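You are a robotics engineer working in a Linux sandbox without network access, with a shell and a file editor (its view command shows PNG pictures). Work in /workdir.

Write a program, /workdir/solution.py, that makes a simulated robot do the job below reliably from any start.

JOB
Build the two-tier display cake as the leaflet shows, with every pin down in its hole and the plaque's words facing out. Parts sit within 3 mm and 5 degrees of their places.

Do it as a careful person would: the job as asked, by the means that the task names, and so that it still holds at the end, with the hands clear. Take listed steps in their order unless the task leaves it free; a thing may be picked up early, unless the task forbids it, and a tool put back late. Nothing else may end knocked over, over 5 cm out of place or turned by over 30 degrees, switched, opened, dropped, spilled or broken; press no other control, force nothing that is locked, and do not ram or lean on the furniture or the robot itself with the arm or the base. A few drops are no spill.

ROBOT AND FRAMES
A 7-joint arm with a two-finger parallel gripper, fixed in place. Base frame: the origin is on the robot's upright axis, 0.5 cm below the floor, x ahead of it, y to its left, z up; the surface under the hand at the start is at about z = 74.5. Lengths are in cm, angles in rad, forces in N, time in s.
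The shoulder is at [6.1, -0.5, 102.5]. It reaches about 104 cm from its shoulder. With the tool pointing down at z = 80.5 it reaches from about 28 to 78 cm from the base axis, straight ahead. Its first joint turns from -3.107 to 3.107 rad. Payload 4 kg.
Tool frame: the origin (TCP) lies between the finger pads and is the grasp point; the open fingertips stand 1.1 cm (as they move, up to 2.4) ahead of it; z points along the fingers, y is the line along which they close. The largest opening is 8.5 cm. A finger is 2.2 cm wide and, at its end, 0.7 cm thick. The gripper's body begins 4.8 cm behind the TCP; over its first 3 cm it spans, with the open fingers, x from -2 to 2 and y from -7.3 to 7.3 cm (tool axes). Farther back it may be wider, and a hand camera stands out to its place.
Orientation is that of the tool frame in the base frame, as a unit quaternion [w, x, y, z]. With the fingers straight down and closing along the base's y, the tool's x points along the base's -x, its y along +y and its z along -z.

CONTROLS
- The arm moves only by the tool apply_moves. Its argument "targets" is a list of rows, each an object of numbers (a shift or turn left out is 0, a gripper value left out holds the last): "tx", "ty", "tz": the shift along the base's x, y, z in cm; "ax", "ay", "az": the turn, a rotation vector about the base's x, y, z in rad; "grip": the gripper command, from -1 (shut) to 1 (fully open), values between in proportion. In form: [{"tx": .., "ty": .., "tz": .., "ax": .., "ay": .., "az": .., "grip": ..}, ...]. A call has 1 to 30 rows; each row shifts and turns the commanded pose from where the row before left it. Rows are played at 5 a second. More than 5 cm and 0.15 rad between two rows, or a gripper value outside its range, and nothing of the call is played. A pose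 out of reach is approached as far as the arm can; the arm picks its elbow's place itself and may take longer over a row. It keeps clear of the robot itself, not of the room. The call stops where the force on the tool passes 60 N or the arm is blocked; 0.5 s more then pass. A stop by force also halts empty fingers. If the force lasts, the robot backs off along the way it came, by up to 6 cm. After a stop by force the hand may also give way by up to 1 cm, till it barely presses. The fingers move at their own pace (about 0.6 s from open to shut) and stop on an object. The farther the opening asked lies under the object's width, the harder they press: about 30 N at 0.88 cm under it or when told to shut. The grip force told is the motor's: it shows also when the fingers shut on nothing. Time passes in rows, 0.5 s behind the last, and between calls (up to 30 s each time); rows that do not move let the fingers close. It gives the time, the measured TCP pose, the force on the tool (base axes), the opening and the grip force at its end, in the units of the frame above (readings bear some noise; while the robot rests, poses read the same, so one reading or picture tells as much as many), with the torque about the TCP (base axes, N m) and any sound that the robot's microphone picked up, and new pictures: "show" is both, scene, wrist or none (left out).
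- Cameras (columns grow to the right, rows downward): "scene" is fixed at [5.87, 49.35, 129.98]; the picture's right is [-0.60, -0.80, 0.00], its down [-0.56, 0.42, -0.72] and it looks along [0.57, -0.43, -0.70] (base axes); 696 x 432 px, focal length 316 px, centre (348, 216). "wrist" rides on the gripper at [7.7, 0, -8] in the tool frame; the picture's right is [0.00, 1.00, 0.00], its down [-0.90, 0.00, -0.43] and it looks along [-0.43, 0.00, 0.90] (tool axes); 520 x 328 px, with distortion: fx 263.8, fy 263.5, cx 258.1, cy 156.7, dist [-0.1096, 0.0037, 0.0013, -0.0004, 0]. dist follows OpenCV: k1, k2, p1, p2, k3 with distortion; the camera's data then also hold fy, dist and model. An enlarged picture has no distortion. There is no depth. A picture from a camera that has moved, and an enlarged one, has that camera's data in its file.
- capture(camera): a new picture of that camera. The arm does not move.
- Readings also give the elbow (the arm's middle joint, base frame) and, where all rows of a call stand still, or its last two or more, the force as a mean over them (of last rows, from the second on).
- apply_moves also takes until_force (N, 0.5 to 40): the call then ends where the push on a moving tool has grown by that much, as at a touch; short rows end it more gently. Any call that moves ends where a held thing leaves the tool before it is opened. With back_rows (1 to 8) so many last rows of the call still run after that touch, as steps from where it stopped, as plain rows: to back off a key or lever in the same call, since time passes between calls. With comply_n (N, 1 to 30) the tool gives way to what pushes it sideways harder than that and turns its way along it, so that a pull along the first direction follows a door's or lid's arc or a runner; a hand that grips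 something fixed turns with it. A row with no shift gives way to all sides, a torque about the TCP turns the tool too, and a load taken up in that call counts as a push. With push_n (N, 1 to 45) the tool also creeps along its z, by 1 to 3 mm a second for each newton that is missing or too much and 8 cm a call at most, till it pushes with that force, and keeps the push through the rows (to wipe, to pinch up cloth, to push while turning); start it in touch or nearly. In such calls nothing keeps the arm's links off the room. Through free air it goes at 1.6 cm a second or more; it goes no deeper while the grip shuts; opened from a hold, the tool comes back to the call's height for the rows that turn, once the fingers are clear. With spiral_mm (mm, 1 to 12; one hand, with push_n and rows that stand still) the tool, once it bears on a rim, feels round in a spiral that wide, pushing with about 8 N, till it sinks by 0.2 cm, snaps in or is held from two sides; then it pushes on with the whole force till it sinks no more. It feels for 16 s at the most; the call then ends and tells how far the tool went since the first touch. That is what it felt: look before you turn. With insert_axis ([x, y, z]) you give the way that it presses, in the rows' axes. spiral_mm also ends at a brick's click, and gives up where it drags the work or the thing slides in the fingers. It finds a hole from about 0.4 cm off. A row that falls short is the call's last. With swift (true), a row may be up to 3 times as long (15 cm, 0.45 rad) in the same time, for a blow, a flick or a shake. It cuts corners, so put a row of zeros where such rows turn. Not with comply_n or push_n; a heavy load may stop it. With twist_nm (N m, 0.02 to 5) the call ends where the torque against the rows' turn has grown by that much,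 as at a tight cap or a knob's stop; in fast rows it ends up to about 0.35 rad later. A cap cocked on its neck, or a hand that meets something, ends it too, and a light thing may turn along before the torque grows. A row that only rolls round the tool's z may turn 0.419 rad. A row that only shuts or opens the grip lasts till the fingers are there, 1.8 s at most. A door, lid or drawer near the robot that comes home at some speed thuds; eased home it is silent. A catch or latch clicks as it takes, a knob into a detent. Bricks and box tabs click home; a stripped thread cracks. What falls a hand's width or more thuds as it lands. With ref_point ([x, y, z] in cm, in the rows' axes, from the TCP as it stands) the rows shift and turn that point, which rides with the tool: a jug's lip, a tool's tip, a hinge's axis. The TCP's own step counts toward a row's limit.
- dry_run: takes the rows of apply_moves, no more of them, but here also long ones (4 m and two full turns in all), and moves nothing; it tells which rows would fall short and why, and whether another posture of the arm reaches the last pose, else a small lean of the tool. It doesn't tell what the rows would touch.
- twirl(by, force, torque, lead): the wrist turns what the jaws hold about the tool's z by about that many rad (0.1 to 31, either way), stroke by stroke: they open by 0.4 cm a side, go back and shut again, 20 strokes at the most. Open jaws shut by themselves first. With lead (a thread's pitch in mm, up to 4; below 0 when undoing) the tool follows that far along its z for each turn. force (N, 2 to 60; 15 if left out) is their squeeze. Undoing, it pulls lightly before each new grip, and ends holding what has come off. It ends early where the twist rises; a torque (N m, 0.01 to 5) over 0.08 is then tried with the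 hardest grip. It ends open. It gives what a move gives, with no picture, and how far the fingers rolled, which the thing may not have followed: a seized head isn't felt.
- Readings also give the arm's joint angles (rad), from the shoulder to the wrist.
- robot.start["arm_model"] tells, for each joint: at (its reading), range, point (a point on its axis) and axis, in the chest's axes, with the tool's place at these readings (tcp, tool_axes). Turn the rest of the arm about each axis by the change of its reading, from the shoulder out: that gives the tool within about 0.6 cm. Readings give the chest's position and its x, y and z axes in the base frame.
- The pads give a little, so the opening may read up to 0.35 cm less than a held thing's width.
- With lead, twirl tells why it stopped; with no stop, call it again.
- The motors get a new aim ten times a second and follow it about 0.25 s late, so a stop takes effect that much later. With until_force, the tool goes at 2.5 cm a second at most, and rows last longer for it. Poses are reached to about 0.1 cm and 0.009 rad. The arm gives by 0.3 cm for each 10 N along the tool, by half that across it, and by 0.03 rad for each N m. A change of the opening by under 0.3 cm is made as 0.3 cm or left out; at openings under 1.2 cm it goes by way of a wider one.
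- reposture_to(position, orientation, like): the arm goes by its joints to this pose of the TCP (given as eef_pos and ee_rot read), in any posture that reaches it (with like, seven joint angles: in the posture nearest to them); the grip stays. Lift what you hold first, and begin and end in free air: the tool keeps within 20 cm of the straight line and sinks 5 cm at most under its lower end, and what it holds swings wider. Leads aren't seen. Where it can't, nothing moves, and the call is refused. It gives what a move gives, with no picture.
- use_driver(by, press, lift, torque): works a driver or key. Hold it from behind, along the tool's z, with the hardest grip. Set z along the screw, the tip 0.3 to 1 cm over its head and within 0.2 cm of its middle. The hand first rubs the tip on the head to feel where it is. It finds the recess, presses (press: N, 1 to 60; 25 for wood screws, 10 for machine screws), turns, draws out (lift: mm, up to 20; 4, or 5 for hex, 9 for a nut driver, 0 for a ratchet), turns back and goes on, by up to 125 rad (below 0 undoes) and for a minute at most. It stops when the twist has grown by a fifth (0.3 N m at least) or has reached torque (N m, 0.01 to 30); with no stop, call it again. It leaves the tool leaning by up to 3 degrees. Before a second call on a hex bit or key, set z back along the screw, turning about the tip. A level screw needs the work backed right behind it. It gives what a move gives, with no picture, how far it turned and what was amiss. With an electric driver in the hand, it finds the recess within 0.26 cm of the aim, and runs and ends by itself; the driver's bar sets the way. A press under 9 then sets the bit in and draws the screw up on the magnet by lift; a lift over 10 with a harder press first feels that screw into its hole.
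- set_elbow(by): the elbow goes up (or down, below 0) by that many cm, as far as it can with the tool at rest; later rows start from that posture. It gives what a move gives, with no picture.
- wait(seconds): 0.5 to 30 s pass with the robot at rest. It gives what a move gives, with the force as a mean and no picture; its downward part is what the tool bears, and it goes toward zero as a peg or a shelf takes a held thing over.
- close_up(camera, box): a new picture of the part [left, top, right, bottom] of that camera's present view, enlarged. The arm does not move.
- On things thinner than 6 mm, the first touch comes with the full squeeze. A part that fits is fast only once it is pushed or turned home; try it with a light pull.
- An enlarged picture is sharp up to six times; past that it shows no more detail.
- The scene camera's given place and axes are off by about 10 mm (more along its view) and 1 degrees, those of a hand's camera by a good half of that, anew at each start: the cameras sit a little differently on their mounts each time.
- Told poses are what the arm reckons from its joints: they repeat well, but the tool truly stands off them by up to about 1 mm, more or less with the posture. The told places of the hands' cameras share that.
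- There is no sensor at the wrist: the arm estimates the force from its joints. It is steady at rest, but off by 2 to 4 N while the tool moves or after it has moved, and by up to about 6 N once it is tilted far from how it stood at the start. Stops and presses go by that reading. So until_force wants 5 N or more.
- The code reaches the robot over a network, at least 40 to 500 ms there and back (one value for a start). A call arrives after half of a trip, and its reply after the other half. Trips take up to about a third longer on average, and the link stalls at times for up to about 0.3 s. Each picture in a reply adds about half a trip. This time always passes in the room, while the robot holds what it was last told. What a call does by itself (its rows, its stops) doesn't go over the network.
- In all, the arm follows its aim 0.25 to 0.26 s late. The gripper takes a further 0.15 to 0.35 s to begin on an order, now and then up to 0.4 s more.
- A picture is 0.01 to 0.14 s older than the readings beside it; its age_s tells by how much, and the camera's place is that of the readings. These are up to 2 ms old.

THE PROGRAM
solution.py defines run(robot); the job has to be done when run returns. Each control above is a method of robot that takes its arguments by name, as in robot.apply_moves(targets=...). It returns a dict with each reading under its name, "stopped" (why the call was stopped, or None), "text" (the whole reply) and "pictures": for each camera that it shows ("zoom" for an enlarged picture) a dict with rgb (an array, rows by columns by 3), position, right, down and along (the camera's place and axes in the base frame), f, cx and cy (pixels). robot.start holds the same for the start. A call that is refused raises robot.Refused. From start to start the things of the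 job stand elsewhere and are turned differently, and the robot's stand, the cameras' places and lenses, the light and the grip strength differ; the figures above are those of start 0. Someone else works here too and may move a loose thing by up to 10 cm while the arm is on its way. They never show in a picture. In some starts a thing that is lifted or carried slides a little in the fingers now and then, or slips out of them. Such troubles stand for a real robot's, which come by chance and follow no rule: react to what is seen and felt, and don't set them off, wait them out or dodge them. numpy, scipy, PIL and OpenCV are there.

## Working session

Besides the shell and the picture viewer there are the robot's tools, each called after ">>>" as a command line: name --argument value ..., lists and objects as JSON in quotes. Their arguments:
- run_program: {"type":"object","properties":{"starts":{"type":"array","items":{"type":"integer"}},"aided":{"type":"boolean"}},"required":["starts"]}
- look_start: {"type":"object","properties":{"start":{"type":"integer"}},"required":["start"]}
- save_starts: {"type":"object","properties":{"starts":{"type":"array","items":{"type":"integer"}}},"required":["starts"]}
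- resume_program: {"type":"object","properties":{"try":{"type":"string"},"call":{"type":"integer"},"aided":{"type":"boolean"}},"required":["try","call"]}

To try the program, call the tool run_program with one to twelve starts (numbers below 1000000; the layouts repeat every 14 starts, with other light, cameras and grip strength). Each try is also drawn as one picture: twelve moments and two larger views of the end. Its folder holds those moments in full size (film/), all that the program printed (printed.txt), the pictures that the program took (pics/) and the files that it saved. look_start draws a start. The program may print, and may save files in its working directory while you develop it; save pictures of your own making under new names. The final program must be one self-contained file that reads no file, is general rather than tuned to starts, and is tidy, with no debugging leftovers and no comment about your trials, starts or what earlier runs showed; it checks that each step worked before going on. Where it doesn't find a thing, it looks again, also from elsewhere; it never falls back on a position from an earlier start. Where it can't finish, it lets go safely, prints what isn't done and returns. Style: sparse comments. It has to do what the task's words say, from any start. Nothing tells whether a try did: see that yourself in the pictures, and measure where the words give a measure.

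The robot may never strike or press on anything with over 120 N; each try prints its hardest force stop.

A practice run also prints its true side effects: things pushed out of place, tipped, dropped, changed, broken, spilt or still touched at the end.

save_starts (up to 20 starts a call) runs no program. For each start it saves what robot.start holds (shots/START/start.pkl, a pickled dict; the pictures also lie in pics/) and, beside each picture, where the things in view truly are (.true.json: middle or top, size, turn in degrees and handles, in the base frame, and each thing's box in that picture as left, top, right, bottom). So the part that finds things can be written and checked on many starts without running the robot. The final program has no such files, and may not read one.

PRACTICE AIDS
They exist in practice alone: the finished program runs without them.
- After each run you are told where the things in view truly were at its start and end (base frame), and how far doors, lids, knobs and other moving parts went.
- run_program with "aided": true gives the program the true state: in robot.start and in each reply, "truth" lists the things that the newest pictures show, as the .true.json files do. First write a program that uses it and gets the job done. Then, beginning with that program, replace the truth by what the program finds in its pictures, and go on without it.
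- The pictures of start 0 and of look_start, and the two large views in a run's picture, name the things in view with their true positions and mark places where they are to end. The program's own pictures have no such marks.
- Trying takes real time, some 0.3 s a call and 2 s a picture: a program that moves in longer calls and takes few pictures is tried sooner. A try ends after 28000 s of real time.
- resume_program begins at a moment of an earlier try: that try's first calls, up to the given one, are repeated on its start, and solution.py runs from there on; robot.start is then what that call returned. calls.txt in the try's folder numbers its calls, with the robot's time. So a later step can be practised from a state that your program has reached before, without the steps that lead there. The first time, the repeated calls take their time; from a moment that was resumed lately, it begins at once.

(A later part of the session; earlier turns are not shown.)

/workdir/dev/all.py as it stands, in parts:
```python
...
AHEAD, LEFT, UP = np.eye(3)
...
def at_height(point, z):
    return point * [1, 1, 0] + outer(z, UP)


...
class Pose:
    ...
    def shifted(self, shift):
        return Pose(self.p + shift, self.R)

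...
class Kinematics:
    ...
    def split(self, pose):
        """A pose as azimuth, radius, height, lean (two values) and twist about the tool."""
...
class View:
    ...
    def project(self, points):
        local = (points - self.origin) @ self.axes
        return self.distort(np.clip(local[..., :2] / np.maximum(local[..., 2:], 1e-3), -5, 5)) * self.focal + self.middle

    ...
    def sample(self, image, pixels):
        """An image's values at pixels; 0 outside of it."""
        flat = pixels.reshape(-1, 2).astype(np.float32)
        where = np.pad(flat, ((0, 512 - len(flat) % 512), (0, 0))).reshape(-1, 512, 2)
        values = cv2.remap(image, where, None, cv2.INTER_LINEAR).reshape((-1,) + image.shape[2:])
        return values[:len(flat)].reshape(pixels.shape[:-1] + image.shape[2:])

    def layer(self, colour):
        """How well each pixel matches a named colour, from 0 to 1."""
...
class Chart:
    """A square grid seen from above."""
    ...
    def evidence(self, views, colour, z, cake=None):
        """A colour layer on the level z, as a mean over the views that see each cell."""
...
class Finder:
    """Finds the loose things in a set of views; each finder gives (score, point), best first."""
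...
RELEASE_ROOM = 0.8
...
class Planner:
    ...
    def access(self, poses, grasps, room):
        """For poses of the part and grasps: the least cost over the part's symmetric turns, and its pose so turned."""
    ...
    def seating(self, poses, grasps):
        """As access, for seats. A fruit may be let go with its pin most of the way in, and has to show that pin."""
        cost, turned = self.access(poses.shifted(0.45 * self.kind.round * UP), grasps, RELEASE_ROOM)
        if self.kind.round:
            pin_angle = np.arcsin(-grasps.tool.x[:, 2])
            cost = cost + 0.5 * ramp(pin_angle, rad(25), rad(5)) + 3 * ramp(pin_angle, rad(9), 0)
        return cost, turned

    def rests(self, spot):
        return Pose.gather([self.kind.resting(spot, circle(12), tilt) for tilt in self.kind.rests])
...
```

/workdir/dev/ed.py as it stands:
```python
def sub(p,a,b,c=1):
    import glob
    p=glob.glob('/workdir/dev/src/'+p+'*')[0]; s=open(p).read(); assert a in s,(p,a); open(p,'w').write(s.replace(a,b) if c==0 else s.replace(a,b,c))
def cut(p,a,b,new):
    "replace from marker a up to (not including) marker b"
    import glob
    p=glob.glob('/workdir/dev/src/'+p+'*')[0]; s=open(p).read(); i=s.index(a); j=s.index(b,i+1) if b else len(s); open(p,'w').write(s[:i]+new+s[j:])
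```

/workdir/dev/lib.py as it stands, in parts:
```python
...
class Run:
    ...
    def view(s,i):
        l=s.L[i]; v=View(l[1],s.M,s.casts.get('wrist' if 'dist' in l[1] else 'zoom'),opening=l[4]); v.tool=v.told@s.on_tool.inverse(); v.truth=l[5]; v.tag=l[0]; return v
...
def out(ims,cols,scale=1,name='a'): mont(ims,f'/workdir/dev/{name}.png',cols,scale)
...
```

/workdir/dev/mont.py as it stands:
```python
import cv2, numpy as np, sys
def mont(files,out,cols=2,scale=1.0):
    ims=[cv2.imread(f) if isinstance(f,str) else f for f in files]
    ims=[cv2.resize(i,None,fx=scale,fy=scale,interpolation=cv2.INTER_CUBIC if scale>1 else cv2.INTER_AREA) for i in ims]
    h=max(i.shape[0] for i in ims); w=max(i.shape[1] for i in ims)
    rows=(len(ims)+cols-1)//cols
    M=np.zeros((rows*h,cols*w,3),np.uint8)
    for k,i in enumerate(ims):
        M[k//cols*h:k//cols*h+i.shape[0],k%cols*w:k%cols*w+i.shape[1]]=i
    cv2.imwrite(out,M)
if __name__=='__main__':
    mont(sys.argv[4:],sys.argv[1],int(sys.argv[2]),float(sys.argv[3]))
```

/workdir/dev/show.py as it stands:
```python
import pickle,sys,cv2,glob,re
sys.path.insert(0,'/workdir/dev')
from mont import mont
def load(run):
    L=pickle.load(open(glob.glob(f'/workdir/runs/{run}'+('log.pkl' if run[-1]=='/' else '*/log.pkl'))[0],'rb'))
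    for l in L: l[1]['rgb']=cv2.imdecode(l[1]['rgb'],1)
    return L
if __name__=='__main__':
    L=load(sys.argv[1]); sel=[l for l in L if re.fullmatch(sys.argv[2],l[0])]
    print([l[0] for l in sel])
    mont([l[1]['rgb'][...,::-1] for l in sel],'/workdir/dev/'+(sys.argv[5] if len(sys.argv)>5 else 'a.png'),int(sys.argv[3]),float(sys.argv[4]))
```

```bash
cd /workdir && cat dev/src/85_survey.py dev/src/90_job.py; cat dev/lib.py dev/pics.py
```

```text
# ---------------------------------------------------------------- looking over the table

ROUGH_TABLE_HEIGHT = 74.5


class Surveyor:
    """Moves the camera about to set up the scene and to keep it current."""

    def __init__(self, mover):
        self.mover, self.arm, self.camera, self.kin = mover, mover.arm, mover.camera, mover.kin
        self.scene = None

    def sweep(self, azimuth, table, relief):
        views = []
        offsets = rad(np.linspace(-65, 65, 6))
        if self.kin.split(self.arm.pose)[0] > azimuth:
            offsets = offsets[::-1]
        for radius, lean, way in ((50, 24, 1), (60, 42, -1)):
            for offset in offsets[::way]:
                with suppress(Setback):
                    self.mover.travel(self.kin.join([azimuth + offset, radius, table + 30, 0, -rad(lean), 0]), relief)
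                    views.append(self.camera.wide())
        return views

    def look_around(self, point, relief, distance, slope, turn=0.0):
        sides = bearing(point - self.kin.shoulder) + turn + circle(4)
        return [self.mover.look_at(point, relief, distance, wanted=UP + slope * heading(side)) for side in sides]

    def set_up(self, overview):
        """Finds the bare cake, calibrates the camera on it, and takes stock of the table."""
        chart, table = Chart(30 * AHEAD, 90), ROUGH_TABLE_HEIGHT
        relief = Relief(chart, np.full(chart.points.shape[:2], table + 16))
        top = find_board([overview], chart, table)
        with suppress(Setback):
            self.mover.untwist(self.kin.join([self.kin.split(self.arm.pose)[0], 50, table + 30, 0, 0, 0]), relief)
        for turn in (0.0, 0.8, -0.8, 0.4):
            views = self.sweep(turn if top is None else bearing(top - self.kin.shoulder), table, relief)
            top = find_board(views, chart, table)
            if top is not None:
                views += self.look_around(top, relief, 28, 0.55, turn)
                self.camera.learn_colours(views[-4:], top)
                if cake := calibrate(views, self.camera.mount, top):
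                    self.scene = Scene(cake, find_leaflet(views, cake.p[2] - CAKE_HEIGHT, cake.p))
                    self.scene.take_stock(views)
                    self.find_slot()
                    return
        raise Setback("the large cake was not found")

    def find_slot(self):
        """Turns the cake's frame to the one of three possible sides that has the slot."""
        scene = self.scene
        cakes, relief = scene.cake @ Pose(R=rot_z(circle(3))), scene.relief()
        scores = [slot_score(self.mover.look_at(slot.p, relief, 26, 6, wanted=UP + 0.15 * slot.x), slot)
                  for slot in cakes @ Pose(SLOT)]
        trace("slot", np.array(scores))
        scene.cake = cakes[np.argmax(scores)]

    def find_cake_again(self):
        scene = self.scene
        heights, before = scene.heights(), scene.cake
        around = flat_distance(scene.chart.points, before.p)
        relief = Relief(scene.chart, np.maximum(heights, heights[around < 9].max() * (around < 20)))
        for turn in (0.0, 0.8, 0.4):
            views = self.look_around(scene.cake.p, relief, 36, 0.5, turn)
            top = find_board(views, Chart(scene.cake.p, 35), scene.table)
            scene.match_cake(views, scene.cake.p if top is None else top)
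            if scene.track_cake(views):
                if not scene.seats[0].filled and flat_distance(scene.cake.p, before.p) > 1:
                    self.find_slot()
                return
        raise Setback("the large cake was not found again")

    def survey(self):
        scene = self.scene
        self.find_cake_again()
        relief = Relief(scene.chart, np.maximum(scene.heights(), scene.table + 12))
        self.arm.set_opening(FULL_OPENING)
        scene.take_stock(self.sweep(bearing(scene.cake.p - self.kin.shoulder), scene.table, relief))
        trace("stock", self)

    def measure(self, part):
        """Measures a loose part from close by, and the fruit next to it."""
        scene, relief, views = self.scene, self.scene.relief(), []
        beside = [other for other in scene.loose if other.kind.round and other is not part and not other.measured
                  and flat_distance(other.centre, part.centre) < 7]
        radius = max([part.kind.reach + 2] + [flat_distance(other.centre, part.centre) + 2 for other in beside])
        for count in range(1, 5):
            views.append(self.mover.look_at(part.centre, relief, 20, radius, unlike=views))
            if count >= (3 if part.kind is PLAQUE else 2):
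                if pose := measure(part.kind, part.centre, scene.ground(part.centre), views):
                    break
        else:
            scene.false_finds.append((part.kind, part.centre))
            raise Setback(f"a {part.kind.name} is not where it was seen")
        part.pose, part.measured = pose, True
        trace("measured", part, count)
        for other in beside:
            pose = measure_fruit(other.kind, other.centre, views[:3])
            if pose and norm(other.kind.centre(pose) - other.centre) < 1.2:
                other.pose, other.measured = pose, True
                trace("  beside", other)


# ---------------------------------------------------------------- handling

SQUEEZE = 0.9
HOVER = 7.0
PROBES = [(0, 0), (0, 0), (0.25, 0), (-0.25, 0), (0, 0.25), (0, -0.25)]


def way_up(tool):
    """Upward, along the faces of the pads."""
    return unit(UP - tool.y * tool.y[2])


def centred(kind, in_tool, grasp):
    """A part's pose in the tool frame once the pads have pushed it into line."""
    due = grasp.tool.inverse()
    turn = np.eye(3) if kind.round else rot(swing(in_tool.z, in_tool.z * [1, 0, 1]))
    return kind.about(np.where(LEFT > 0, kind.centre(due), kind.centre(in_tool)), turn @ in_tool.R)


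class Hand:
    """Takes, carries and sets down one part at a time."""

    def __init__(self, surveyor):
        self.surveyor, self.mover, self.scene = surveyor, surveyor.mover, surveyor.scene
        self.arm, self.camera, self.kin = surveyor.arm, surveyor.camera, surveyor.kin
        self.part = self.grasp = self.as_taken = None

    def held_pose(self):
        return self.arm.pose @ self.grasp.tool.inverse()

    def hold(self, part, grasp):
        self.part, self.grasp = part, grasp
        self.arm.load = grasp.tool.inverse().carry(part.kind.points) if part else NOTHING

    def go_above(self, tool, relief):
        stops = tool.shifted(outer([4.0, 6.0, 8.0, 11.0], way_up(tool)))
        roomy = relief.roomy(stops, self.arm.opening, self.arm.load)
        self.mover.travel(stops[roomy.argmax() if roomy.any() else 2], relief)

    def take(self, part, plan):
        arm, kind, tool = self.arm, part.kind, plan.tool
        arm.set_opening(plan.grasp.width + plan.room)
        self.go_above(tool, self.scene.relief())
        above = arm.pose
        try:
            if not arm.slide(tool.shifted(2.5 * way_up(tool)), until_force=12):
                raise Setback(f"something is in the way to a {kind.name}")
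            view = self.camera.close(part.centre, kind.reach + 0.7)
            seen = refit(kind, part.pose, [view], [0.1, 0.1, 0.03, 0.005, 0.005, 0.005], sunk=part.pose.z[2] > 0.9)
            if seen is None:
                raise Setback(f"a {kind.name} has been moved")
            shift = kind.centre(seen) - part.centre
            trace("last look", shift @ tool.R)
            part.pose, tool = part.pose.shifted(shift), tool.shifted(shift)
            arm.play(tool.shifted(outer(np.linspace(2.3, 0, 8), way_up(tool))), until_force=8)
            if norm(arm.pose.p - tool.p) > 0.35:
                raise Setback(f"the fingers did not get down to a {kind.name}")
            if arm.stopped:
                arm.slide(arm.pose.shifted(0.2 * UP))
            arm.set_opening(plan.grasp.width - SQUEEZE)
            trace("gripped", arm.opening, plan.grasp.width, (arm.pose.p - tool.p) @ tool.R)
            if abs(arm.opening - plan.grasp.width + 0.05) > 0.45:
                arm.set_opening(max(arm.opening, plan.grasp.width) + plan.room)
                raise Setback(f"the fingers missed a {kind.name}")
        except Setback:
            arm.slide(above)
            raise
        self.scene.loose.remove(part)
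        self.hold(part, Grasp(centred(kind, arm.pose.inverse() @ part.pose, plan.grasp).inverse(), plan.grasp.width))
        self.as_taken = self.grasp
        arm.play(arm.pose.shifted(outer([0.3, 0.7, 1.2, 1.8, 2.8, 4.0], UP)))
        self.check_grasp()

    def check_grasp(self):
        """Sees how the part lies in the fingers now."""
        arm, kind = self.arm, self.part.kind
        if arm.opening < self.grasp.width - 0.55:
            self.hold(None, None)
            raise Setback(f"a {kind.name} slipped out of the fingers")
        views = [self.camera.close(kind.centre(self.held_pose()), kind.reach + 0.5)]
        pose, roll = arm.pose @ self.as_taken.tool.inverse(), 0.04 if kind.round else 0.007
        play = [0.07, 0.04, 0.07, roll, 0.012, roll]
        seen = refit(kind, pose, views, play, arm.pose.R)
        trace("in hand", Part(kind, seen or pose), seen and (kind.centre(seen) - kind.centre(pose)) @ arm.pose.R, seen and np.degrees(rotvec(seen.R @ pose.R.T) @ arm.pose.R))
        self.hold(self.part, Grasp((seen or pose).inverse() @ arm.pose, self.grasp.width))

    def planner(self):
        return Planner(self.kin, self.scene, self.part, spare=0.4)

    def feel_down(self, pose, start, end):
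        """Lowers the held part between two heights above a pose; gives the height at which it touched, or None."""
        tool = pose @ self.grasp.tool
        if self.arm.slide(tool.shifted((start + 0.1) * UP), until_force=12):
            self.arm.play(tool.shifted(outer(np.arange(start, end, -0.12), UP)), until_force=7)
        trace("felt", self.arm.pose.p - tool.p, bool(self.arm.stopped), "F")
        return self.arm.pose.p[2] - tool.p[2] if self.arm.stopped else None

    def lands(self, pose, start):
        """Lowers the held part to a pose; lifts it again unless it is borne there."""
        height = self.feel_down(pose, start, -0.75)
        if height is not None and -0.4 < height < 0.7:
            return True
        self.arm.slide(self.arm.pose.shifted(4 * UP), 0.7)
        return False

    def let_go(self):
        arm = self.arm
        arm.set_opening(self.grasp.width + RELEASE_ROOM)
        self.hold(None, None)
        arm.play(arm.pose.shifted(outer([0.4, 1.0, 1.8, 2.8, 4.2, 6.0], way_up(arm.pose))))

    def put_down(self, first_choice):
        kind, planner = self.part.kind, self.planner()
        for rest in planner.places_to_put_down(self.grasp, first_choice):
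            self.go_above(rest @ self.grasp.tool, planner.relief)
            if self.lands(rest, 0.6 if rest.z[2] < 0.9 else PIN_LENGTH + 0.4):
                self.scene.loose.insert(0, Part(kind, rest))
                return self.let_go()
            self.check_grasp()
        raise Setback(f"there is no place to put a {kind.name} down")

    def hover(self, seat, turn):
        """Brings the part over its seat and looks at both; gives the pose that the part is to take."""
        scene, kind = self.scene, self.part.kind
        for looked_around in (False, True):
            planner = self.planner()
            cost, turned = planner.seating((scene.pose_of(seat) @ Pose(R=rot_z(turn)))[None], self.grasp[None])
            if cost.min() == np.inf:
                raise Setback(f"a {kind.name} cannot be seated as it is held")
            on_cake = scene.cake.inverse() @ turned[0, 0]
            self.mover.travel((turned[0, 0] @ self.grasp.tool).shifted((HOVER - min(seat.place[2], 0)) * UP), planner.relief)
            self.check_grasp()
            if scene.track_cake([self.camera.wide()]) or looked_around:
                return scene.cake @ on_cake
            self.surveyor.find_cake_again()

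    def pins_meet_pillars(self, goal):
        """Feels whether the small cake's hidden pins, turned a little aside, come down on the pillars' rims."""
        aside = goal @ Pose(R=rot_z(rad(13.5)))
        height = self.feel_down(aside, PIN_LENGTH + 0.4, 0.35)
        self.arm.slide((aside @ self.grasp.tool).shifted((PIN_LENGTH + 0.6) * UP), 0.5)
        return height is not None

    def insert(self, seat):
        arm, kind, turn = self.arm, self.part.kind, 0.0
        for along, across in PROBES:
            goal = self.hover(seat, turn)
            above = arm.pose
            goal = goal.shifted(along * unit(np.cross(UP, above.y)) + across * unit(at_height(above.y, 0)))
            if kind is SMALL_CAKE and not self.pins_meet_pillars(goal):
                turn += rad(60)
            elif self.lands(goal, PIN_LENGTH + 0.4):
                break
        else:
            raise Setback(f"a {kind.name} does not go into its seat")
        self.let_go()
        view = self.camera.close(kind.centre(goal), kind.reach + 0.7)
        pose = refit(kind, goal, [view], [0.05, 0.05, 0.2, 0.01, 0.01, 0.01], sunk=True)
        seat.filled = pose is not None and self.scene.seat_under(kind, pose) is seat
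        trace("seated", seat.filled, Part(kind, goal), pose and pose.p - goal.p)
        if not seat.filled:
            self.scene.loose.insert(0, Part(kind, goal))


# ---------------------------------------------------------------- the job

class Builder:
    """Works through the leaflet."""

    def __init__(self, surveyor):
        self.surveyor, self.scene, self.hand = surveyor, surveyor.scene, Hand(surveyor)

    def plan(self, part, seats):
        plan = Planner(self.surveyor.kin, self.scene, part).plan(seats)
        trace("plan", plan)
        return plan

    def advance(self, seats):
        """Takes one part a step closer to one of some empty seats of its kind."""
        scene, kind = self.scene, seats[0].kind
        part = next((part for part in scene.loose if part.kind is kind), None)
        if part is None:
            raise Setback(f"no loose {kind.name} is in sight")
        self.surveyor.measure(part)
        scene.loose.remove(part)
        if seat := scene.seat_under(kind, part.pose):
            seat.filled = True
            return
        scene.loose.append(part)
        plan = self.plan(part, seats)
        if plan.cost == np.inf:
            part, plan = self.obstacle_beside(part)
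        self.hand.take(part, plan)
        if plan.seat:
            self.hand.insert(plan.seat)
        else:
            self.hand.put_down(plan.rest)

    def obstacle_beside(self, part):
        """A neighbour of a part that can be moved away, with the plan for that."""
        for other in sorted(self.scene.loose, key=lambda other: flat_distance(other.centre, part.centre)):
            if other is not part and flat_distance(other.centre, part.centre) < 7 + other.kind.reach:
                self.surveyor.measure(other)
                if (plan := self.plan(other, [])).cost < np.inf:
                    return other, plan
        raise Setback(f"a {part.kind.name} cannot be gripped where it lies")

    def recover(self):
        if self.hand.part:
            self.hand.put_down(self.hand.part.pose)
        self.surveyor.survey()

    def fill(self, kind):
        seats, setback = [seat for seat in self.scene.seats if seat.kind is kind], None
        for _ in range(8 + 5 * len(seats)):
            empty = [seat for seat in seats if not seat.filled]
            if not empty:
                return
            try:
                if setback:
                    self.recover()
                setback = self.advance(empty)
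            except Setback as error:
                setback = error
                trace("SETBACK", error)
        raise Setback(setback or f"a {kind.name} could not be seated")

    def build(self):
        for kind in dict.fromkeys(seat.kind for seat in self.scene.seats):
            self.fill(kind)


def run(robot):
    arm = Arm(robot)
    surveyor = Surveyor(Mover(arm, Camera(robot, arm), Kinematics(robot.start)))
    surveyor.set_up(View(robot.start["pictures"]["scene"], Mount()))
    trace("scene", surveyor)
    Builder(surveyor).build()
import sys,glob,time,os; sys.path.insert(0,'/workdir/dev')
from show import load
from mont import mont
exec(compile(''.join(open(f).read() for f in sorted(glob.glob('/workdir/dev/src/*.py'))),'/workdir/dev/all.py','exec'))
open('/workdir/dev/all.py','w').write(''.join(open(f).read() for f in sorted(glob.glob('/workdir/dev/src/*.py'))))
np.set_printoptions(precision=2,suppress=True,linewidth=200)
class Run:
    def __init__(s,name):
        s.dir=glob.glob(f'/workdir/runs/{name}')[0]; s.L=load(os.path.basename(s.dir)+'/'); s.M=Mount(); s.casts={}
        s.on_tool=Pose(np.array([7.75,0,-8.12]),rot([-.348,-.349,1.542]))
        if os.path.exists(s.dir+'/cal.npy'):
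            x=np.load(s.dir+'/cal.npy'); s.M.set(x[:6]); s.cake=Pose(x[6:9],rot_z(x[9])); s.table=x[8]-7.8; s.casts={'wrist':x[10:13],'zoom':x[13:16]}; s.on_tool=Pose(x[16:19],rot(x[19:22]))
    def view(s,i):
        l=s.L[i]; v=View(l[1],s.M,s.casts.get('wrist' if 'dist' in l[1] else 'zoom'),opening=l[4]); v.tool=v.told@s.on_tool.inverse(); v.truth=l[5]; v.tag=l[0]; return v
def bgr(v): return np.ascontiguousarray(v.picture['rgb'][...,::-1])
def mark(im,px,c=(255,0,255),r=2):
    for p in np.reshape(px,(-1,2)): cv2.circle(im,(int(p[0]*16),int(p[1]*16)),int(r*16),c,-1 if r<3 else 1,cv2.LINE_AA,4)
    return im
def out(ims,cols,scale=1,name='a'): mont(ims,f'/workdir/dev/{name}.png',cols,scale)
if os.path.exists('/workdir/dev/a.png'): os.remove('/workdir/dev/a.png')
def overlay(kind,pose,v,reach=.1,crop=None):
    im=bgr(v)
    if pose is not None:
        P,N,num,E,w=find_edges(kind,pose,v,reach); mark(im,v.project(pose.carry(P)),(255,0,255),1.2); mark(im,E[w>.5],(0,255,255),.8)
    if crop and pose is not None:
        c=v.project(kind.centre(pose)); k=crop/2/(kind.reach*1.15*v.scale(kind.centre(pose)))
        im=cv2.warpAffine(im,np.array([[k,0,crop/2-k*c[0]],[0,k,crop/2-k*c[1]]]),(crop,crop))
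    elif crop: im=cv2.resize(im[:,96:424],(crop,crop))
    return im
def tilt(p): return round(float(np.degrees(np.arccos(np.clip(p.z[2],-1,1)))),1)
def learn(make,x0,cases,rounds=4,sig=.3):
    """cases: list of [pose, views]; fits shape parameters by tangent planes"""
    x=np.array(x0,float)
    for it in range(rounds):
        kind=make(x); obs=[]
        for ci,c in enumerate(cases):
            for v in c[1]:
                P,N,num,E,w=find_edges(kind,c[0],v,.22 if it<2 else .12); T=N@[[0,1],[-1,0]]
                n=unit(np.cross(v.ray(E-T),v.ray(E+T))); n*=np.sign(dot(n,v.ray(E+N)-v.ray(E)))[:,None]; obs.append((ci,v.origin,n,num,w))
        nx=len(x); nc=len(cases)
        def res(z):
            k=make(z[:nx]); o=[]; D=z[nx:nx+6*nc].reshape(-1,6); S=z[nx+6*nc:].reshape(-1,3)
            for (ci,O,n,num,w),s in zip(obs,S):
                p=Pose(cases[ci][0].p+D[ci,:3],rot(D[ci,3:])@cases[ci][0].R)
                for j,pc in enumerate(k.pieces): o.append(((p.carry(pc.points)-O+s)@n[num==j].T).max(0)*w[num==j])
            return np.concatenate(o+[(z[:nx]-x0)*.03/sig,D.ravel()*.03,S.ravel()*1.5])
        r=least_squares(res,np.r_[x,np.zeros(6*nc+3*len(obs))],loss='cauchy',f_scale=.03,diff_step=None,max_nfev=15); x=r.x[:nx]; D=r.x[nx:nx+6*nc].reshape(-1,6)
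        for c,d in zip(cases,D): c[0]=Pose(c[0].p+d[:3],rot(d[3:])@c[0].R)
    print(x.round(3).tolist(),np.median(abs(r.fun)).round(4),[(c[0].p,tilt(c[0])) for c in cases]); return make(x)
def trace(*a): pass
def fplan(a):
    if a.cost==np.inf: return 'NONE'
    g=a.grasp.tool
    return f"cost {a.cost:.2f} lean {180-tilt(a.tool):.0f} gamma {np.degrees(np.arctan2(-g.x[2],-g.z[2])):.0f} skew {np.degrees(np.arcsin(g.y[2])):.0f} gc {a.grasp.cost:.2f} room {a.room} "+(f'seat {a.seat.place}' if a.seat else f'HOP {a.rest.p} tilt {tilt(a.rest)}')
import pickle
KINDS={k.name:k for k in (PLAQUE,STRAWBERRY,GREEN_BALL,ORANGE_BALL,PILLAR,CANDLE,SMALL_CAKE)}
def states(r):
    if not hasattr(r,'S'): r.S,r.start=pickle.load(open(r.dir+'/state.pkl','rb')); r.kin=Kinematics(r.start)
    return r.S
def scene_at(r,n,tag=None):
    S=[s for s in states(r) if s['n']<=n]; s=[s for s in S if tag in(None,s['tag'])][-1]; m=[x['maps'] for x in S if x['maps']][-1]
    sc=Scene(Pose(*S[0]['cake']),s['leaflet'] and Pose(*s['leaflet'])); sc.cake=Pose(*s['cake'])
    sc.racks,sc.furniture,b=[cv2.imdecode(x,0)/8. for x in m[1]]; sc.bare=b>0; sc.known_top=m[2]
    for seat,f in zip(sc.seats,s['filled']): seat.filled=f
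    sc.loose=[Part(KINDS[k],Pose(*p),me) for k,p,me in s['loose']]; return sc,s
import sys; from lib import *
# pics.py cols scale run:i,j,k ...
ims=[]
for a in sys.argv[3:]:
    n,ix=a.split(':'); r=Run(n.replace('/','_start'))
    for i in ix.split(','): im=bgr(r.view(int(i))); cv2.putText(im,f'{n}:{i}',(4,18),0,.6,(255,0,255),2); ims.append(im)
out(ims,int(sys.argv[1]),float(sys.argv[2]))
```

View /workdir/start0/pics/000_scene.png

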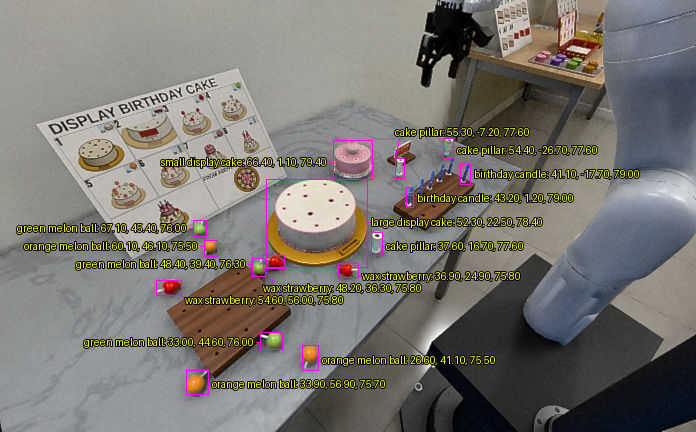

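```bash
cd /workdir && ls runs | tail -8 && cut -c1-220 runs/016_start30/out.txt | head -70
```

```text
014_start40
014_start41
015_start28
015_start30
015_start33
016_start28
016_start30
016_start33
[2 p1 t7] reposture_to [ 1.69  0.57  0.03  0.92 -0.02  1.65  0.01]
[5 p2 t14] set_elbow [ 1.23  0.41 -1.17  1.7   0.61  0.92 -0.52]
[8 p3 t20] set_elbow [ 1.07  0.25 -0.67  1.73  0.26  0.81 -0.22]
[35 p16 t71] set_elbow [-0.01  0.42 -0.58  2.04 -0.84  0.61  1.96]
[44 p21 t98] slot [0.11 0.09 2.93]
[44 p21 t98] scene [42.75 46.85 81.56] -160.6 candl[-13.   23.9  78.9]; pilla[33.3 17.6 77.5]; pilla[39.3  7.4 77.5]; orang[37.5 27.4 75.1]; straw[14.3 47.4 75.1]; candl[48.  19.4 78.9]; candl[49.8 14.9 78.9]; candl[46.5
[51 p24 t117] measured plaque [61.87 14.2  77.65] tilt 0.2 3
[51 p24 t117] plan cost 0.41 lean 5 gamma -5 skew 0 gc 0.00 room 1.3 seat [10.8  0.  -5.6]
[55 p25 t126] last look [-0.03  0.01 -0.  ]
[57 p25 t131] gripped 7.2 7.2 [ 0.07 -0.1   0.01]
[59 p26 t133] in hand plaque [61.77 14.22 81.69] tilt 0.3 [ 0.    0.   -0.01] [ 0.04  0.02 -0.04]
[61 p27 t139] in hand plaque [32.58 43.25 90.1 ] tilt 0.1 [ 0.    0.01 -0.  ] [-0.02 -0.13 -0.05]
[62 p28 t139] track 7 7 [-0.02  0.01  0.04] [0.01 0.01 0.01 0.01]
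[64 p28 t151] felt [-0.05  0.09  0.1 ] True F[1.1 0.9 1.9]
[67 p29 t155] seated True plaque [32.54 43.28 77.55] tilt 0.0 [-0.05  0.06  0.04]
[71 p31 t161] measured strawberry [14.27 47.56 75.04] tilt 110.3 <true [-0.04  0.1  -0.09] tilt 110> 2
[71 p31 t161] plan cost 5.29 lean 3 gamma 113 skew 0 gc 0.09 room 1.3 HOP [12.13 58.1  75.5 ] tilt 110.0
[75 p32 t168] last look [ 0.05  0.01 -0.01]
[77 p32 t174] gripped 2.48 2.7 [-0.02 -0.   -0.02]
[79 p33 t176] in hand strawberry [14.35 47.62 79.09] tilt 110.2 <true [-0.02 -0.06 -0.15] tilt 110> [-0.    0.02 -0.06] [-0.03 -0.12  0.21]
[82 p33 t186] felt [-0.01  0.05 -0.12] True F[0.3 0.1 3.2]
[88 p35 t195] measured strawberry [10.91 58.19 75.01] tilt 110.8 <true [ 0.05  0.01 -0.06] tilt 110> 2
[88 p35 t195] plan cost 5.91 lean 1 gamma -112 skew 0 gc 0.09 room 1.3 HOP [11.98 58.67 75.5 ] tilt 110.0
[92 p36 t205] last look [-0.04  0.09  0.  ]
[94 p36 t211] gripped 2.48 2.7 [-0.04 -0.01  0.04]
[96 p37 t213] in hand strawberry [10.9  58.28 79.08] tilt 111.0 <true [-0.04 -0.08 -0.04] tilt 110> [0.03 0.02 0.  ] [-0.17 -0.09  0.07]
[99 p37 t222] felt [-0.03  0.06 -0.18] True F[0.8 0.4 2.9]
[106 p39 t237] measured strawberry [11.13 57.68 75.  ] tilt 110.9 <true [ 0.04  0.06 -0.06] tilt 110> 2
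[106 p39 t237] plan cost 5.57 lean 1 gamma -112 skew 0 gc 0.09 room 1.3 HOP [ 5.73 63.67 75.5 ] tilt 110.0
[111 p40 t251] last look [-0.06  0.02 -0.01]
[113 p40 t257] gripped 2.48 2.7 [ 0.02 -0.02  0.01]
[115 p41 t259] in hand strawberry [11.13 57.74 78.97] tilt 111.0 <true [ 0.04  0.01 -0.02] tilt 110> [ 0.04  0.02 -0.  ] [-0.02 -0.09  0.21]
[118 p41 t268] felt [-0.04  0.1  -0.22] True F[ 0.6 -0.7  1. ]
[124 p43 t278] measured strawberry [ 4.73 63.12 75.05] tilt 110.7 <true [ 0.05  0.02 -0.1 ] tilt 110> 2
[124 p43 t278] plan cost 2.04 lean 56 gamma 55 skew 0 gc 0.35 room 1.3 seat [7.1 0.  0. ]
[128 p44 t289] last look [-0.03  0.08 -0.03]
[130 p44 t294] gripped 2.48 2.7 [ 0.04  0.01 -0.01]
[132 p45 t296] in hand strawberry [ 4.69 62.98 78.98] tilt 110.7 <true [ 0.09  0.05 -0.03] tilt 110> [-0.03  0.02 -0.  ] [ 0.06 -0.03  0.03]
[134 p46 t304] in hand strawberry [36.05 44.54 90.31] tilt 0.2 <true [-0.05 -0.04 -0.16] tilt 1> [-0.04  0.02  0.01] [ 0.   -0.    0.15]
[135 p47 t304] track 11 12 [-0.03  0.05  0.01] [0.01 0.01 0.01 0.04]
[137 p47 t313] felt [-0.04  0.05 -0.32] True F[ 0.3 -0.1  3.3]
[140 p48 t317] seated True strawberry [36.01 44.56 83.22] tilt 0.0 <true [-0.01  0.04 -0.67] tilt 0> [-0.02  0.04 -0.54]
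[144 p50 t327] measured strawberry [ 7.17 72.19 75.  ] tilt 88.2 <true [-0.04 -0.06  0.  ] tilt 87> 2
[144 p50 t327]   beside orange melon ball [10.11 67.91 74.99] tilt 62.6 <true [-0.06  0.03  0.06] tilt 60>
[144 p50 t327] plan cost 5.70 lean 9 gamma -97 skew 0 gc 0.33 room 1.3 HOP [11.63 58.85 75.5 ] tilt 110.0
[148 p51 t334] last look [-0.04 -0.02 -0.02]
[150 p51 t339] gripped 2.56 2.7 [ 0.03 -0.01 -0.01]
[152 p52 t342] in hand strawberry [ 7.21 72.17 79.01] tilt 88.2 <true [-0.08 -0.03 -0.01] tilt 87> [ 0.06  0.02 -0.03] [0.02 0.15 0.02]
[155 p52 t352] felt [-0.08  0.09 -0.21] True F[-0.1  0.1  1.2]
[160 p53 t361] set_elbow [ 1.43  0.84 -0.1   1.2   0.09  1.11  1.7 ]
[162 p54 t364] measured strawberry [10.32 59.36 75.  ] tilt 111.4 <true [ 0.04 -0.08 -0.06] tilt 110> 2
[162 p54 t364] plan cost 5.54 lean 1 gamma -112 skew 0 gc 0.09 room 1.3 HOP [16.13 52.1  75.5 ] tilt 110.0
[166 p55 t372] last look [0.01 0.03 0.  ]
[168 p55 t378] gripped 2.48 2.7 [-0.06 -0.    0.05]
[170 p56 t380] in hand strawberry [10.27 59.42 79.03] tilt 111.5 <true [-0.   -0.04  0.01] tilt 110> [ 0.    0.02 -0.01] [0.05 0.   0.18]
[173 p56 t389] felt [-0.04  0.03 -0.23] True F[-0.5 -1.4  3.8]
[179 p58 t397] measured strawberry [14.92 52.11 74.97] tilt 113.6 <true [ 0.04 -0.01 -0.03] tilt 110> 2
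[179 p58 t397] plan cost 5.25 lean 2 gamma -112 skew 0 gc 0.09 room 1.3 HOP [11.63 58.85 75.5 ] tilt 110.0
[183 p59 t405] last look [-0.07 -0.01 -0.01]
[185 p59 t411] gripped 2.48 2.7 [-0.01  0.07  0.05]
[187 p60 t413] in hand strawberry [14.97 52.12 78.97] tilt 113.5 <true [-0.01 -0.02 -0.03] tilt 110> [0.03 0.02 0.02] [-0.25  0.15  0.74]
[190 p60 t421] felt [ 0.03 -0.02 -0.25] True F[0.6 0.1 0. ]
[196 p62 t430] measured strawberry [10.36 58.84 75.01] tilt 111.7 <true [ 0.   -0.04 -0.07] tilt 110> 2
[196 p62 t430] plan cost 5.52 lean 0 gamma -112 skew 0 gc 0.09 room 1.3 HOP [16.13 52.1  75.5 ] tilt 110.0
[200 p63 t439] last look [-0.04  0.02  0.  ]
[202 p63 t444] gripped 2.48 2.7 [-0.05  0.03 -0.01]
[204 p64 t446] in hand strawberry [10.39 58.86 78.98] tilt 111.7 <true [-0.03 -0.06 -0.04] tilt 110> [0.02 0.02 0.02] [-0.04 -0.    0.27]
[207 p64 t456] felt [ 0.03  0.01 -0.23] True F[ 0.8 -0.5  1.3]
[213 p66 t466] measured strawberry [14.96 52.1  74.89] tilt 110.0 <true [-0.01 -0.    0.06] tilt 110> 2
[213 p66 t466] plan cost 5.36 lean 2 gamma -112 skew 0 gc 0.09 room 1.3 HOP [11.63 58.85 75.5 ] tilt 110.0
```

```bash
cd /workdir && ls dev/*.py | tr '\n' ' '; cd dev && python3 - <<'E'
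from ed import *
sub('80_','''        cost, turned = self.access(poses.shifted(0.45 * self.kind.round * UP), grasps, RELEASE_ROOM)
''','''        rise = 0.45 * self.kind.round * UP
        cost, turned = self.access(poses.shifted(rise), grasps, RELEASE_ROOM)
''')
sub('80_','''        return cost, turned

    def rests''','''        return cost, turned.shifted(-rise)

    def rests''')
E
cat > t_rack.py <<'E'
from lib import *
def ev(chart,views,colour,zs):
    total,seen=np.zeros((2,chart.count,chart.count),np.float32)
    for v in views:
        px=[v.project(at_height(chart.points,z)) for z in zs]
        w=np.min([v.sample(v.free,p) for p in px],0); total+=w*np.min([v.sample(v.layer(colour),p) for p in px],0); seen+=w
    return total/np.maximum(seen,.5)
ims=[]
for n in sys.argv[1:]:
    r=Run(n); V=[r.view(i) for i in range(2,16)]; ch=Chart(r.cake.p,60)
    f=Finder(V,ch,r.cake.p,None)
    e=ev(ch,V,'wood',[r.table+.1,r.table+1.9]); l=ch.evidence(V,'light',r.table,r.cake.p)
    im=np.clip(np.dstack([l*150,l*150,l*150*(1-e)+e*255]),0,255).astype(np.uint8)
    cv2.drawContours(im,cv2.findContours(f.racks.astype(np.uint8),cv2.RETR_EXTERNAL,cv2.CHAIN_APPROX_NONE)[0],-1,(0,255,0),1)
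    ims.append(im)
out(ims,2,1.3)
E
cd .. && python3 dev/t_rack.py 013_start28 013_start30
```

```text
dev/all.py dev/ed.py dev/lib.py dev/mont.py dev/pics.py dev/show.py dev/t1.py dev/t2.py dev/t3.py dev/t_board.py dev/t_cal.py dev/t_col.py dev/t_hand.py dev/t_kin.py dev/t_leaf.py dev/t_meas.py dev/t_meas2.py dev/x_base.py dev/x_dev.py dev/x_run.py Traceback (most recent call last):
  File "/workdir/dev/t_rack.py", line 10, in <module>
    r=Run(n); V=[r.view(i) for i in range(2,16)]; ch=Chart(r.cake.p,60)
                 ~~~~~~^^^
  File "/workdir/dev/lib.py", line 14, in view
    l=s.L[i]; v=View(l[1],s.M,s.casts.get('wrist' if 'dist' in l[1] else 'zoom'),opening=l[4]); v.tool=v.told@s.on_tool.inverse(); v.truth=l[5]; v.tag=l[0]; return v
      ~~~^^^
IndexError: list index out of range
```

View /workdir/dev/a.png

```text
The path /workdir/dev/a.png does not exist. Please provide a valid path.
```

```bash
cd /workdir && python3 dev/t_rack.py 016_start28 016_start30 && ls dev/a.png
```

```text
dev/a.png
```

View /workdir/dev/a.png

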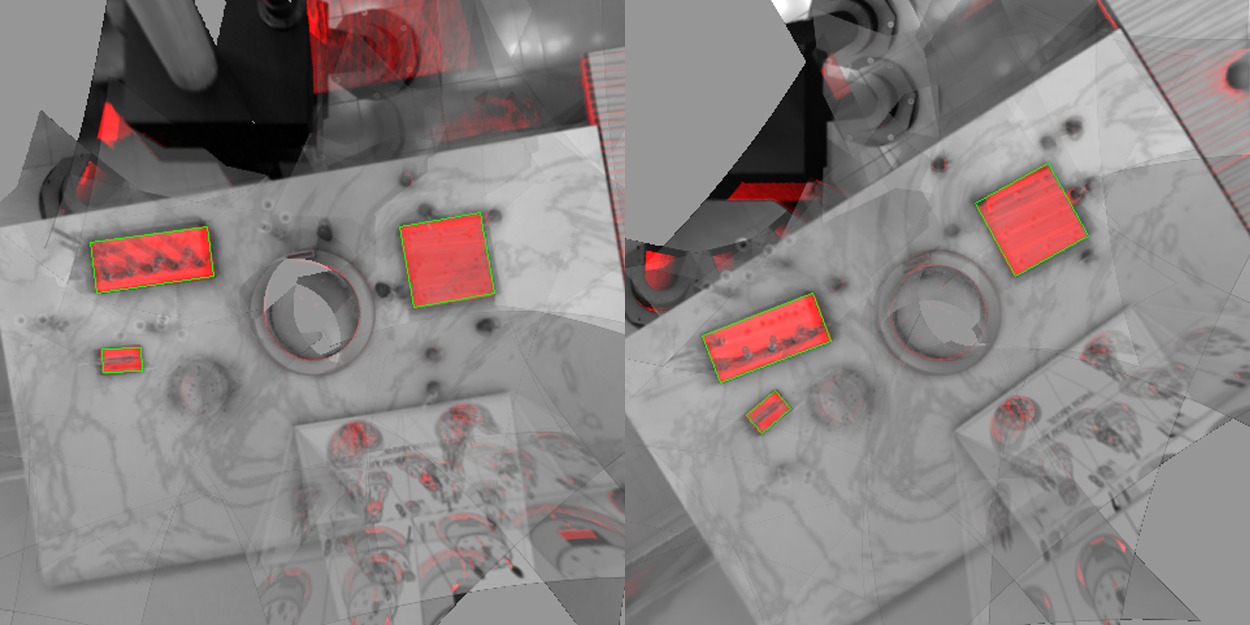

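```bash
cd /workdir && grep -n -B4 -A8 "left the tool" runs/016_start30/out.txt | cut -c1-230 | head -40; grep -n "left the tool" runs/016_start30/calls.txt | head -3; n=$(grep "STOP the held\|STOP.*left the tool" runs/016_start30/out.txt | head -1 | sed 's/\[\([0-9]*\).*/\1/'); sed -n "$((n-1)),$((n+4))p" runs/016_start30/calls.txt | cut -c1-250; grep -h "in hand" runs/01[56]_*/out.txt | awk -F'tilt' '{print $0}' | sed 's/.*in hand//' | python3 -c "
import sys,re,numpy as np
for l in sys.stdin:
    a=re.findall(r'\[([^\]]*)\]',l)
    if 'None' in l: print(l.strip()); continue
    v=[np.array(x.split(),float) for x in a]
    if abs(v[-2]).max()>.09 or abs(v[-1]).max()>1 or (len(v)>3 and abs(v[1]).max()>.2): print(l.strip())
"
```

```text
76-[230 p70 t499] plan cost 1.81 lean 57 gamma 55 skew 0 gc 0.35 room 1.3 seat [-3.55 -6.15  0.  ]
77-[234 p71 t512] last look [-0.02  0.05 -0.03]
78-[236 p71 t519] gripped 2.48 2.7 [-0.01 -0.09  0.01]
79-[238 p72 t521] in hand strawberry [10.4  58.91 79.01] tilt 112.2 <true [ 0.06 -0.02 -0.06] tilt 110> [0.   0.02 0.01] [-0.01  0.12  0.06]
80:[239 p72 t523] STOP stopped in row 3: the held thing left the tool; the commanded pose is now the measured one [12.1, 59.29, 81.15] F[-1.9  0.8 -0.3]
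81:[239 p72 t523] SETBACK the arm stopped on its way (stopped in row 3: the held thing left the tool; the commanded pose is now the measured one)
82-[242 p72 t530] felt [-0.02 -0.05 -0.2 ] True F[-0.7 -0.6  2.1]
83-[249 p74 t547] set_elbow [ 1.02  0.62 -0.14  0.96  0.08  1.56  0.64]
84-[253 p76 t557] track 48 48 [ 0.04 -0.05 -0.03] [0.05 0.06 0.07 0.09]
85-[267 p82 t584] set_elbow [ 1.25  0.37 -1.05  1.73  0.52  0.85 -0.44]
86-[279 p88 t602] stock [42.75 46.86 81.53] -160.7 candl[-12.5  25.4  78.8]; pilla[33.3 17.6 77.4]; pilla[39.3  7.4 77.4]; candl[46.   3.4 78.8]; orang[37.3 27.6 75.1]; candl[48.8  7.9 78.8]; candl[48.3 13.4 78.8]; candl[50.5  4.4
87-[284 p90 t622] measured strawberry [ 4.83 58.53 75.1 ] tilt 111.2 <true [-0.09  0.07 -0.06] tilt 111> 2
88-[284 p90 t622] plan cost 5.12 lean 1 gamma -112 skew 0 gc 0.09 room 1.3 HOP [13.38 56.35 75.5 ] tilt 110.0
89-[288 p91 t631] last look [ 0.01  0.01 -0.  ]
238 521.3 s close_up
239 523.2 s apply_moves
240 524.8 s apply_moves
241 527.0 s apply_moves
242 530.3 s apply_moves
243 532.2 s apply_moves
plaque [ 61.23 -14.44  81.45] tilt 4.1 [-0.01  0.02 -0.13] [-0.76  1.81 -0.83]
plaque [ 61.3  -14.4   81.41] tilt 2.0 [-0.09  0.01 -0.02] [-0.57 -1.09 -0.44]
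plaque [56.32 32.61 90.07] tilt 1.6 [-0.04  0.    0.  ] [ 0.67 -1.35  0.72]
plaque [32.49 43.26 90.17] tilt 0.9 [ 0.01  0.02 -0.  ] [-1.06 -0.32 -1.11]
plaque [61.98 14.17 81.76] tilt 0.3 [-0.11  0.01 -0.11] [-0.14 -0.45 -0.46]
plaque [32.5  43.04 90.07] tilt 0.7 [ 0.1  -0.    0.12] [ 0.39 -0.33  0.5 ]
plaque [61.9  14.24 81.5 ] tilt 1.2 [-0.09 -0.    0.03] [ 0.58 -3.6   0.36]
plaque [32.39 42.9  89.88] tilt 1.3 [0.21 0.01 0.21] [-0.42 -1.09 -0.88]
plaque [32.16 42.87 90.15] tilt 1.2 [ 0.04  0.   -0.02] [0.23 1.1  0.29]
plaque [32.32 42.84 89.97] tilt 0.8 [ 0.14 -0.01  0.12] [ 0.84 -0.28  0.74]
```

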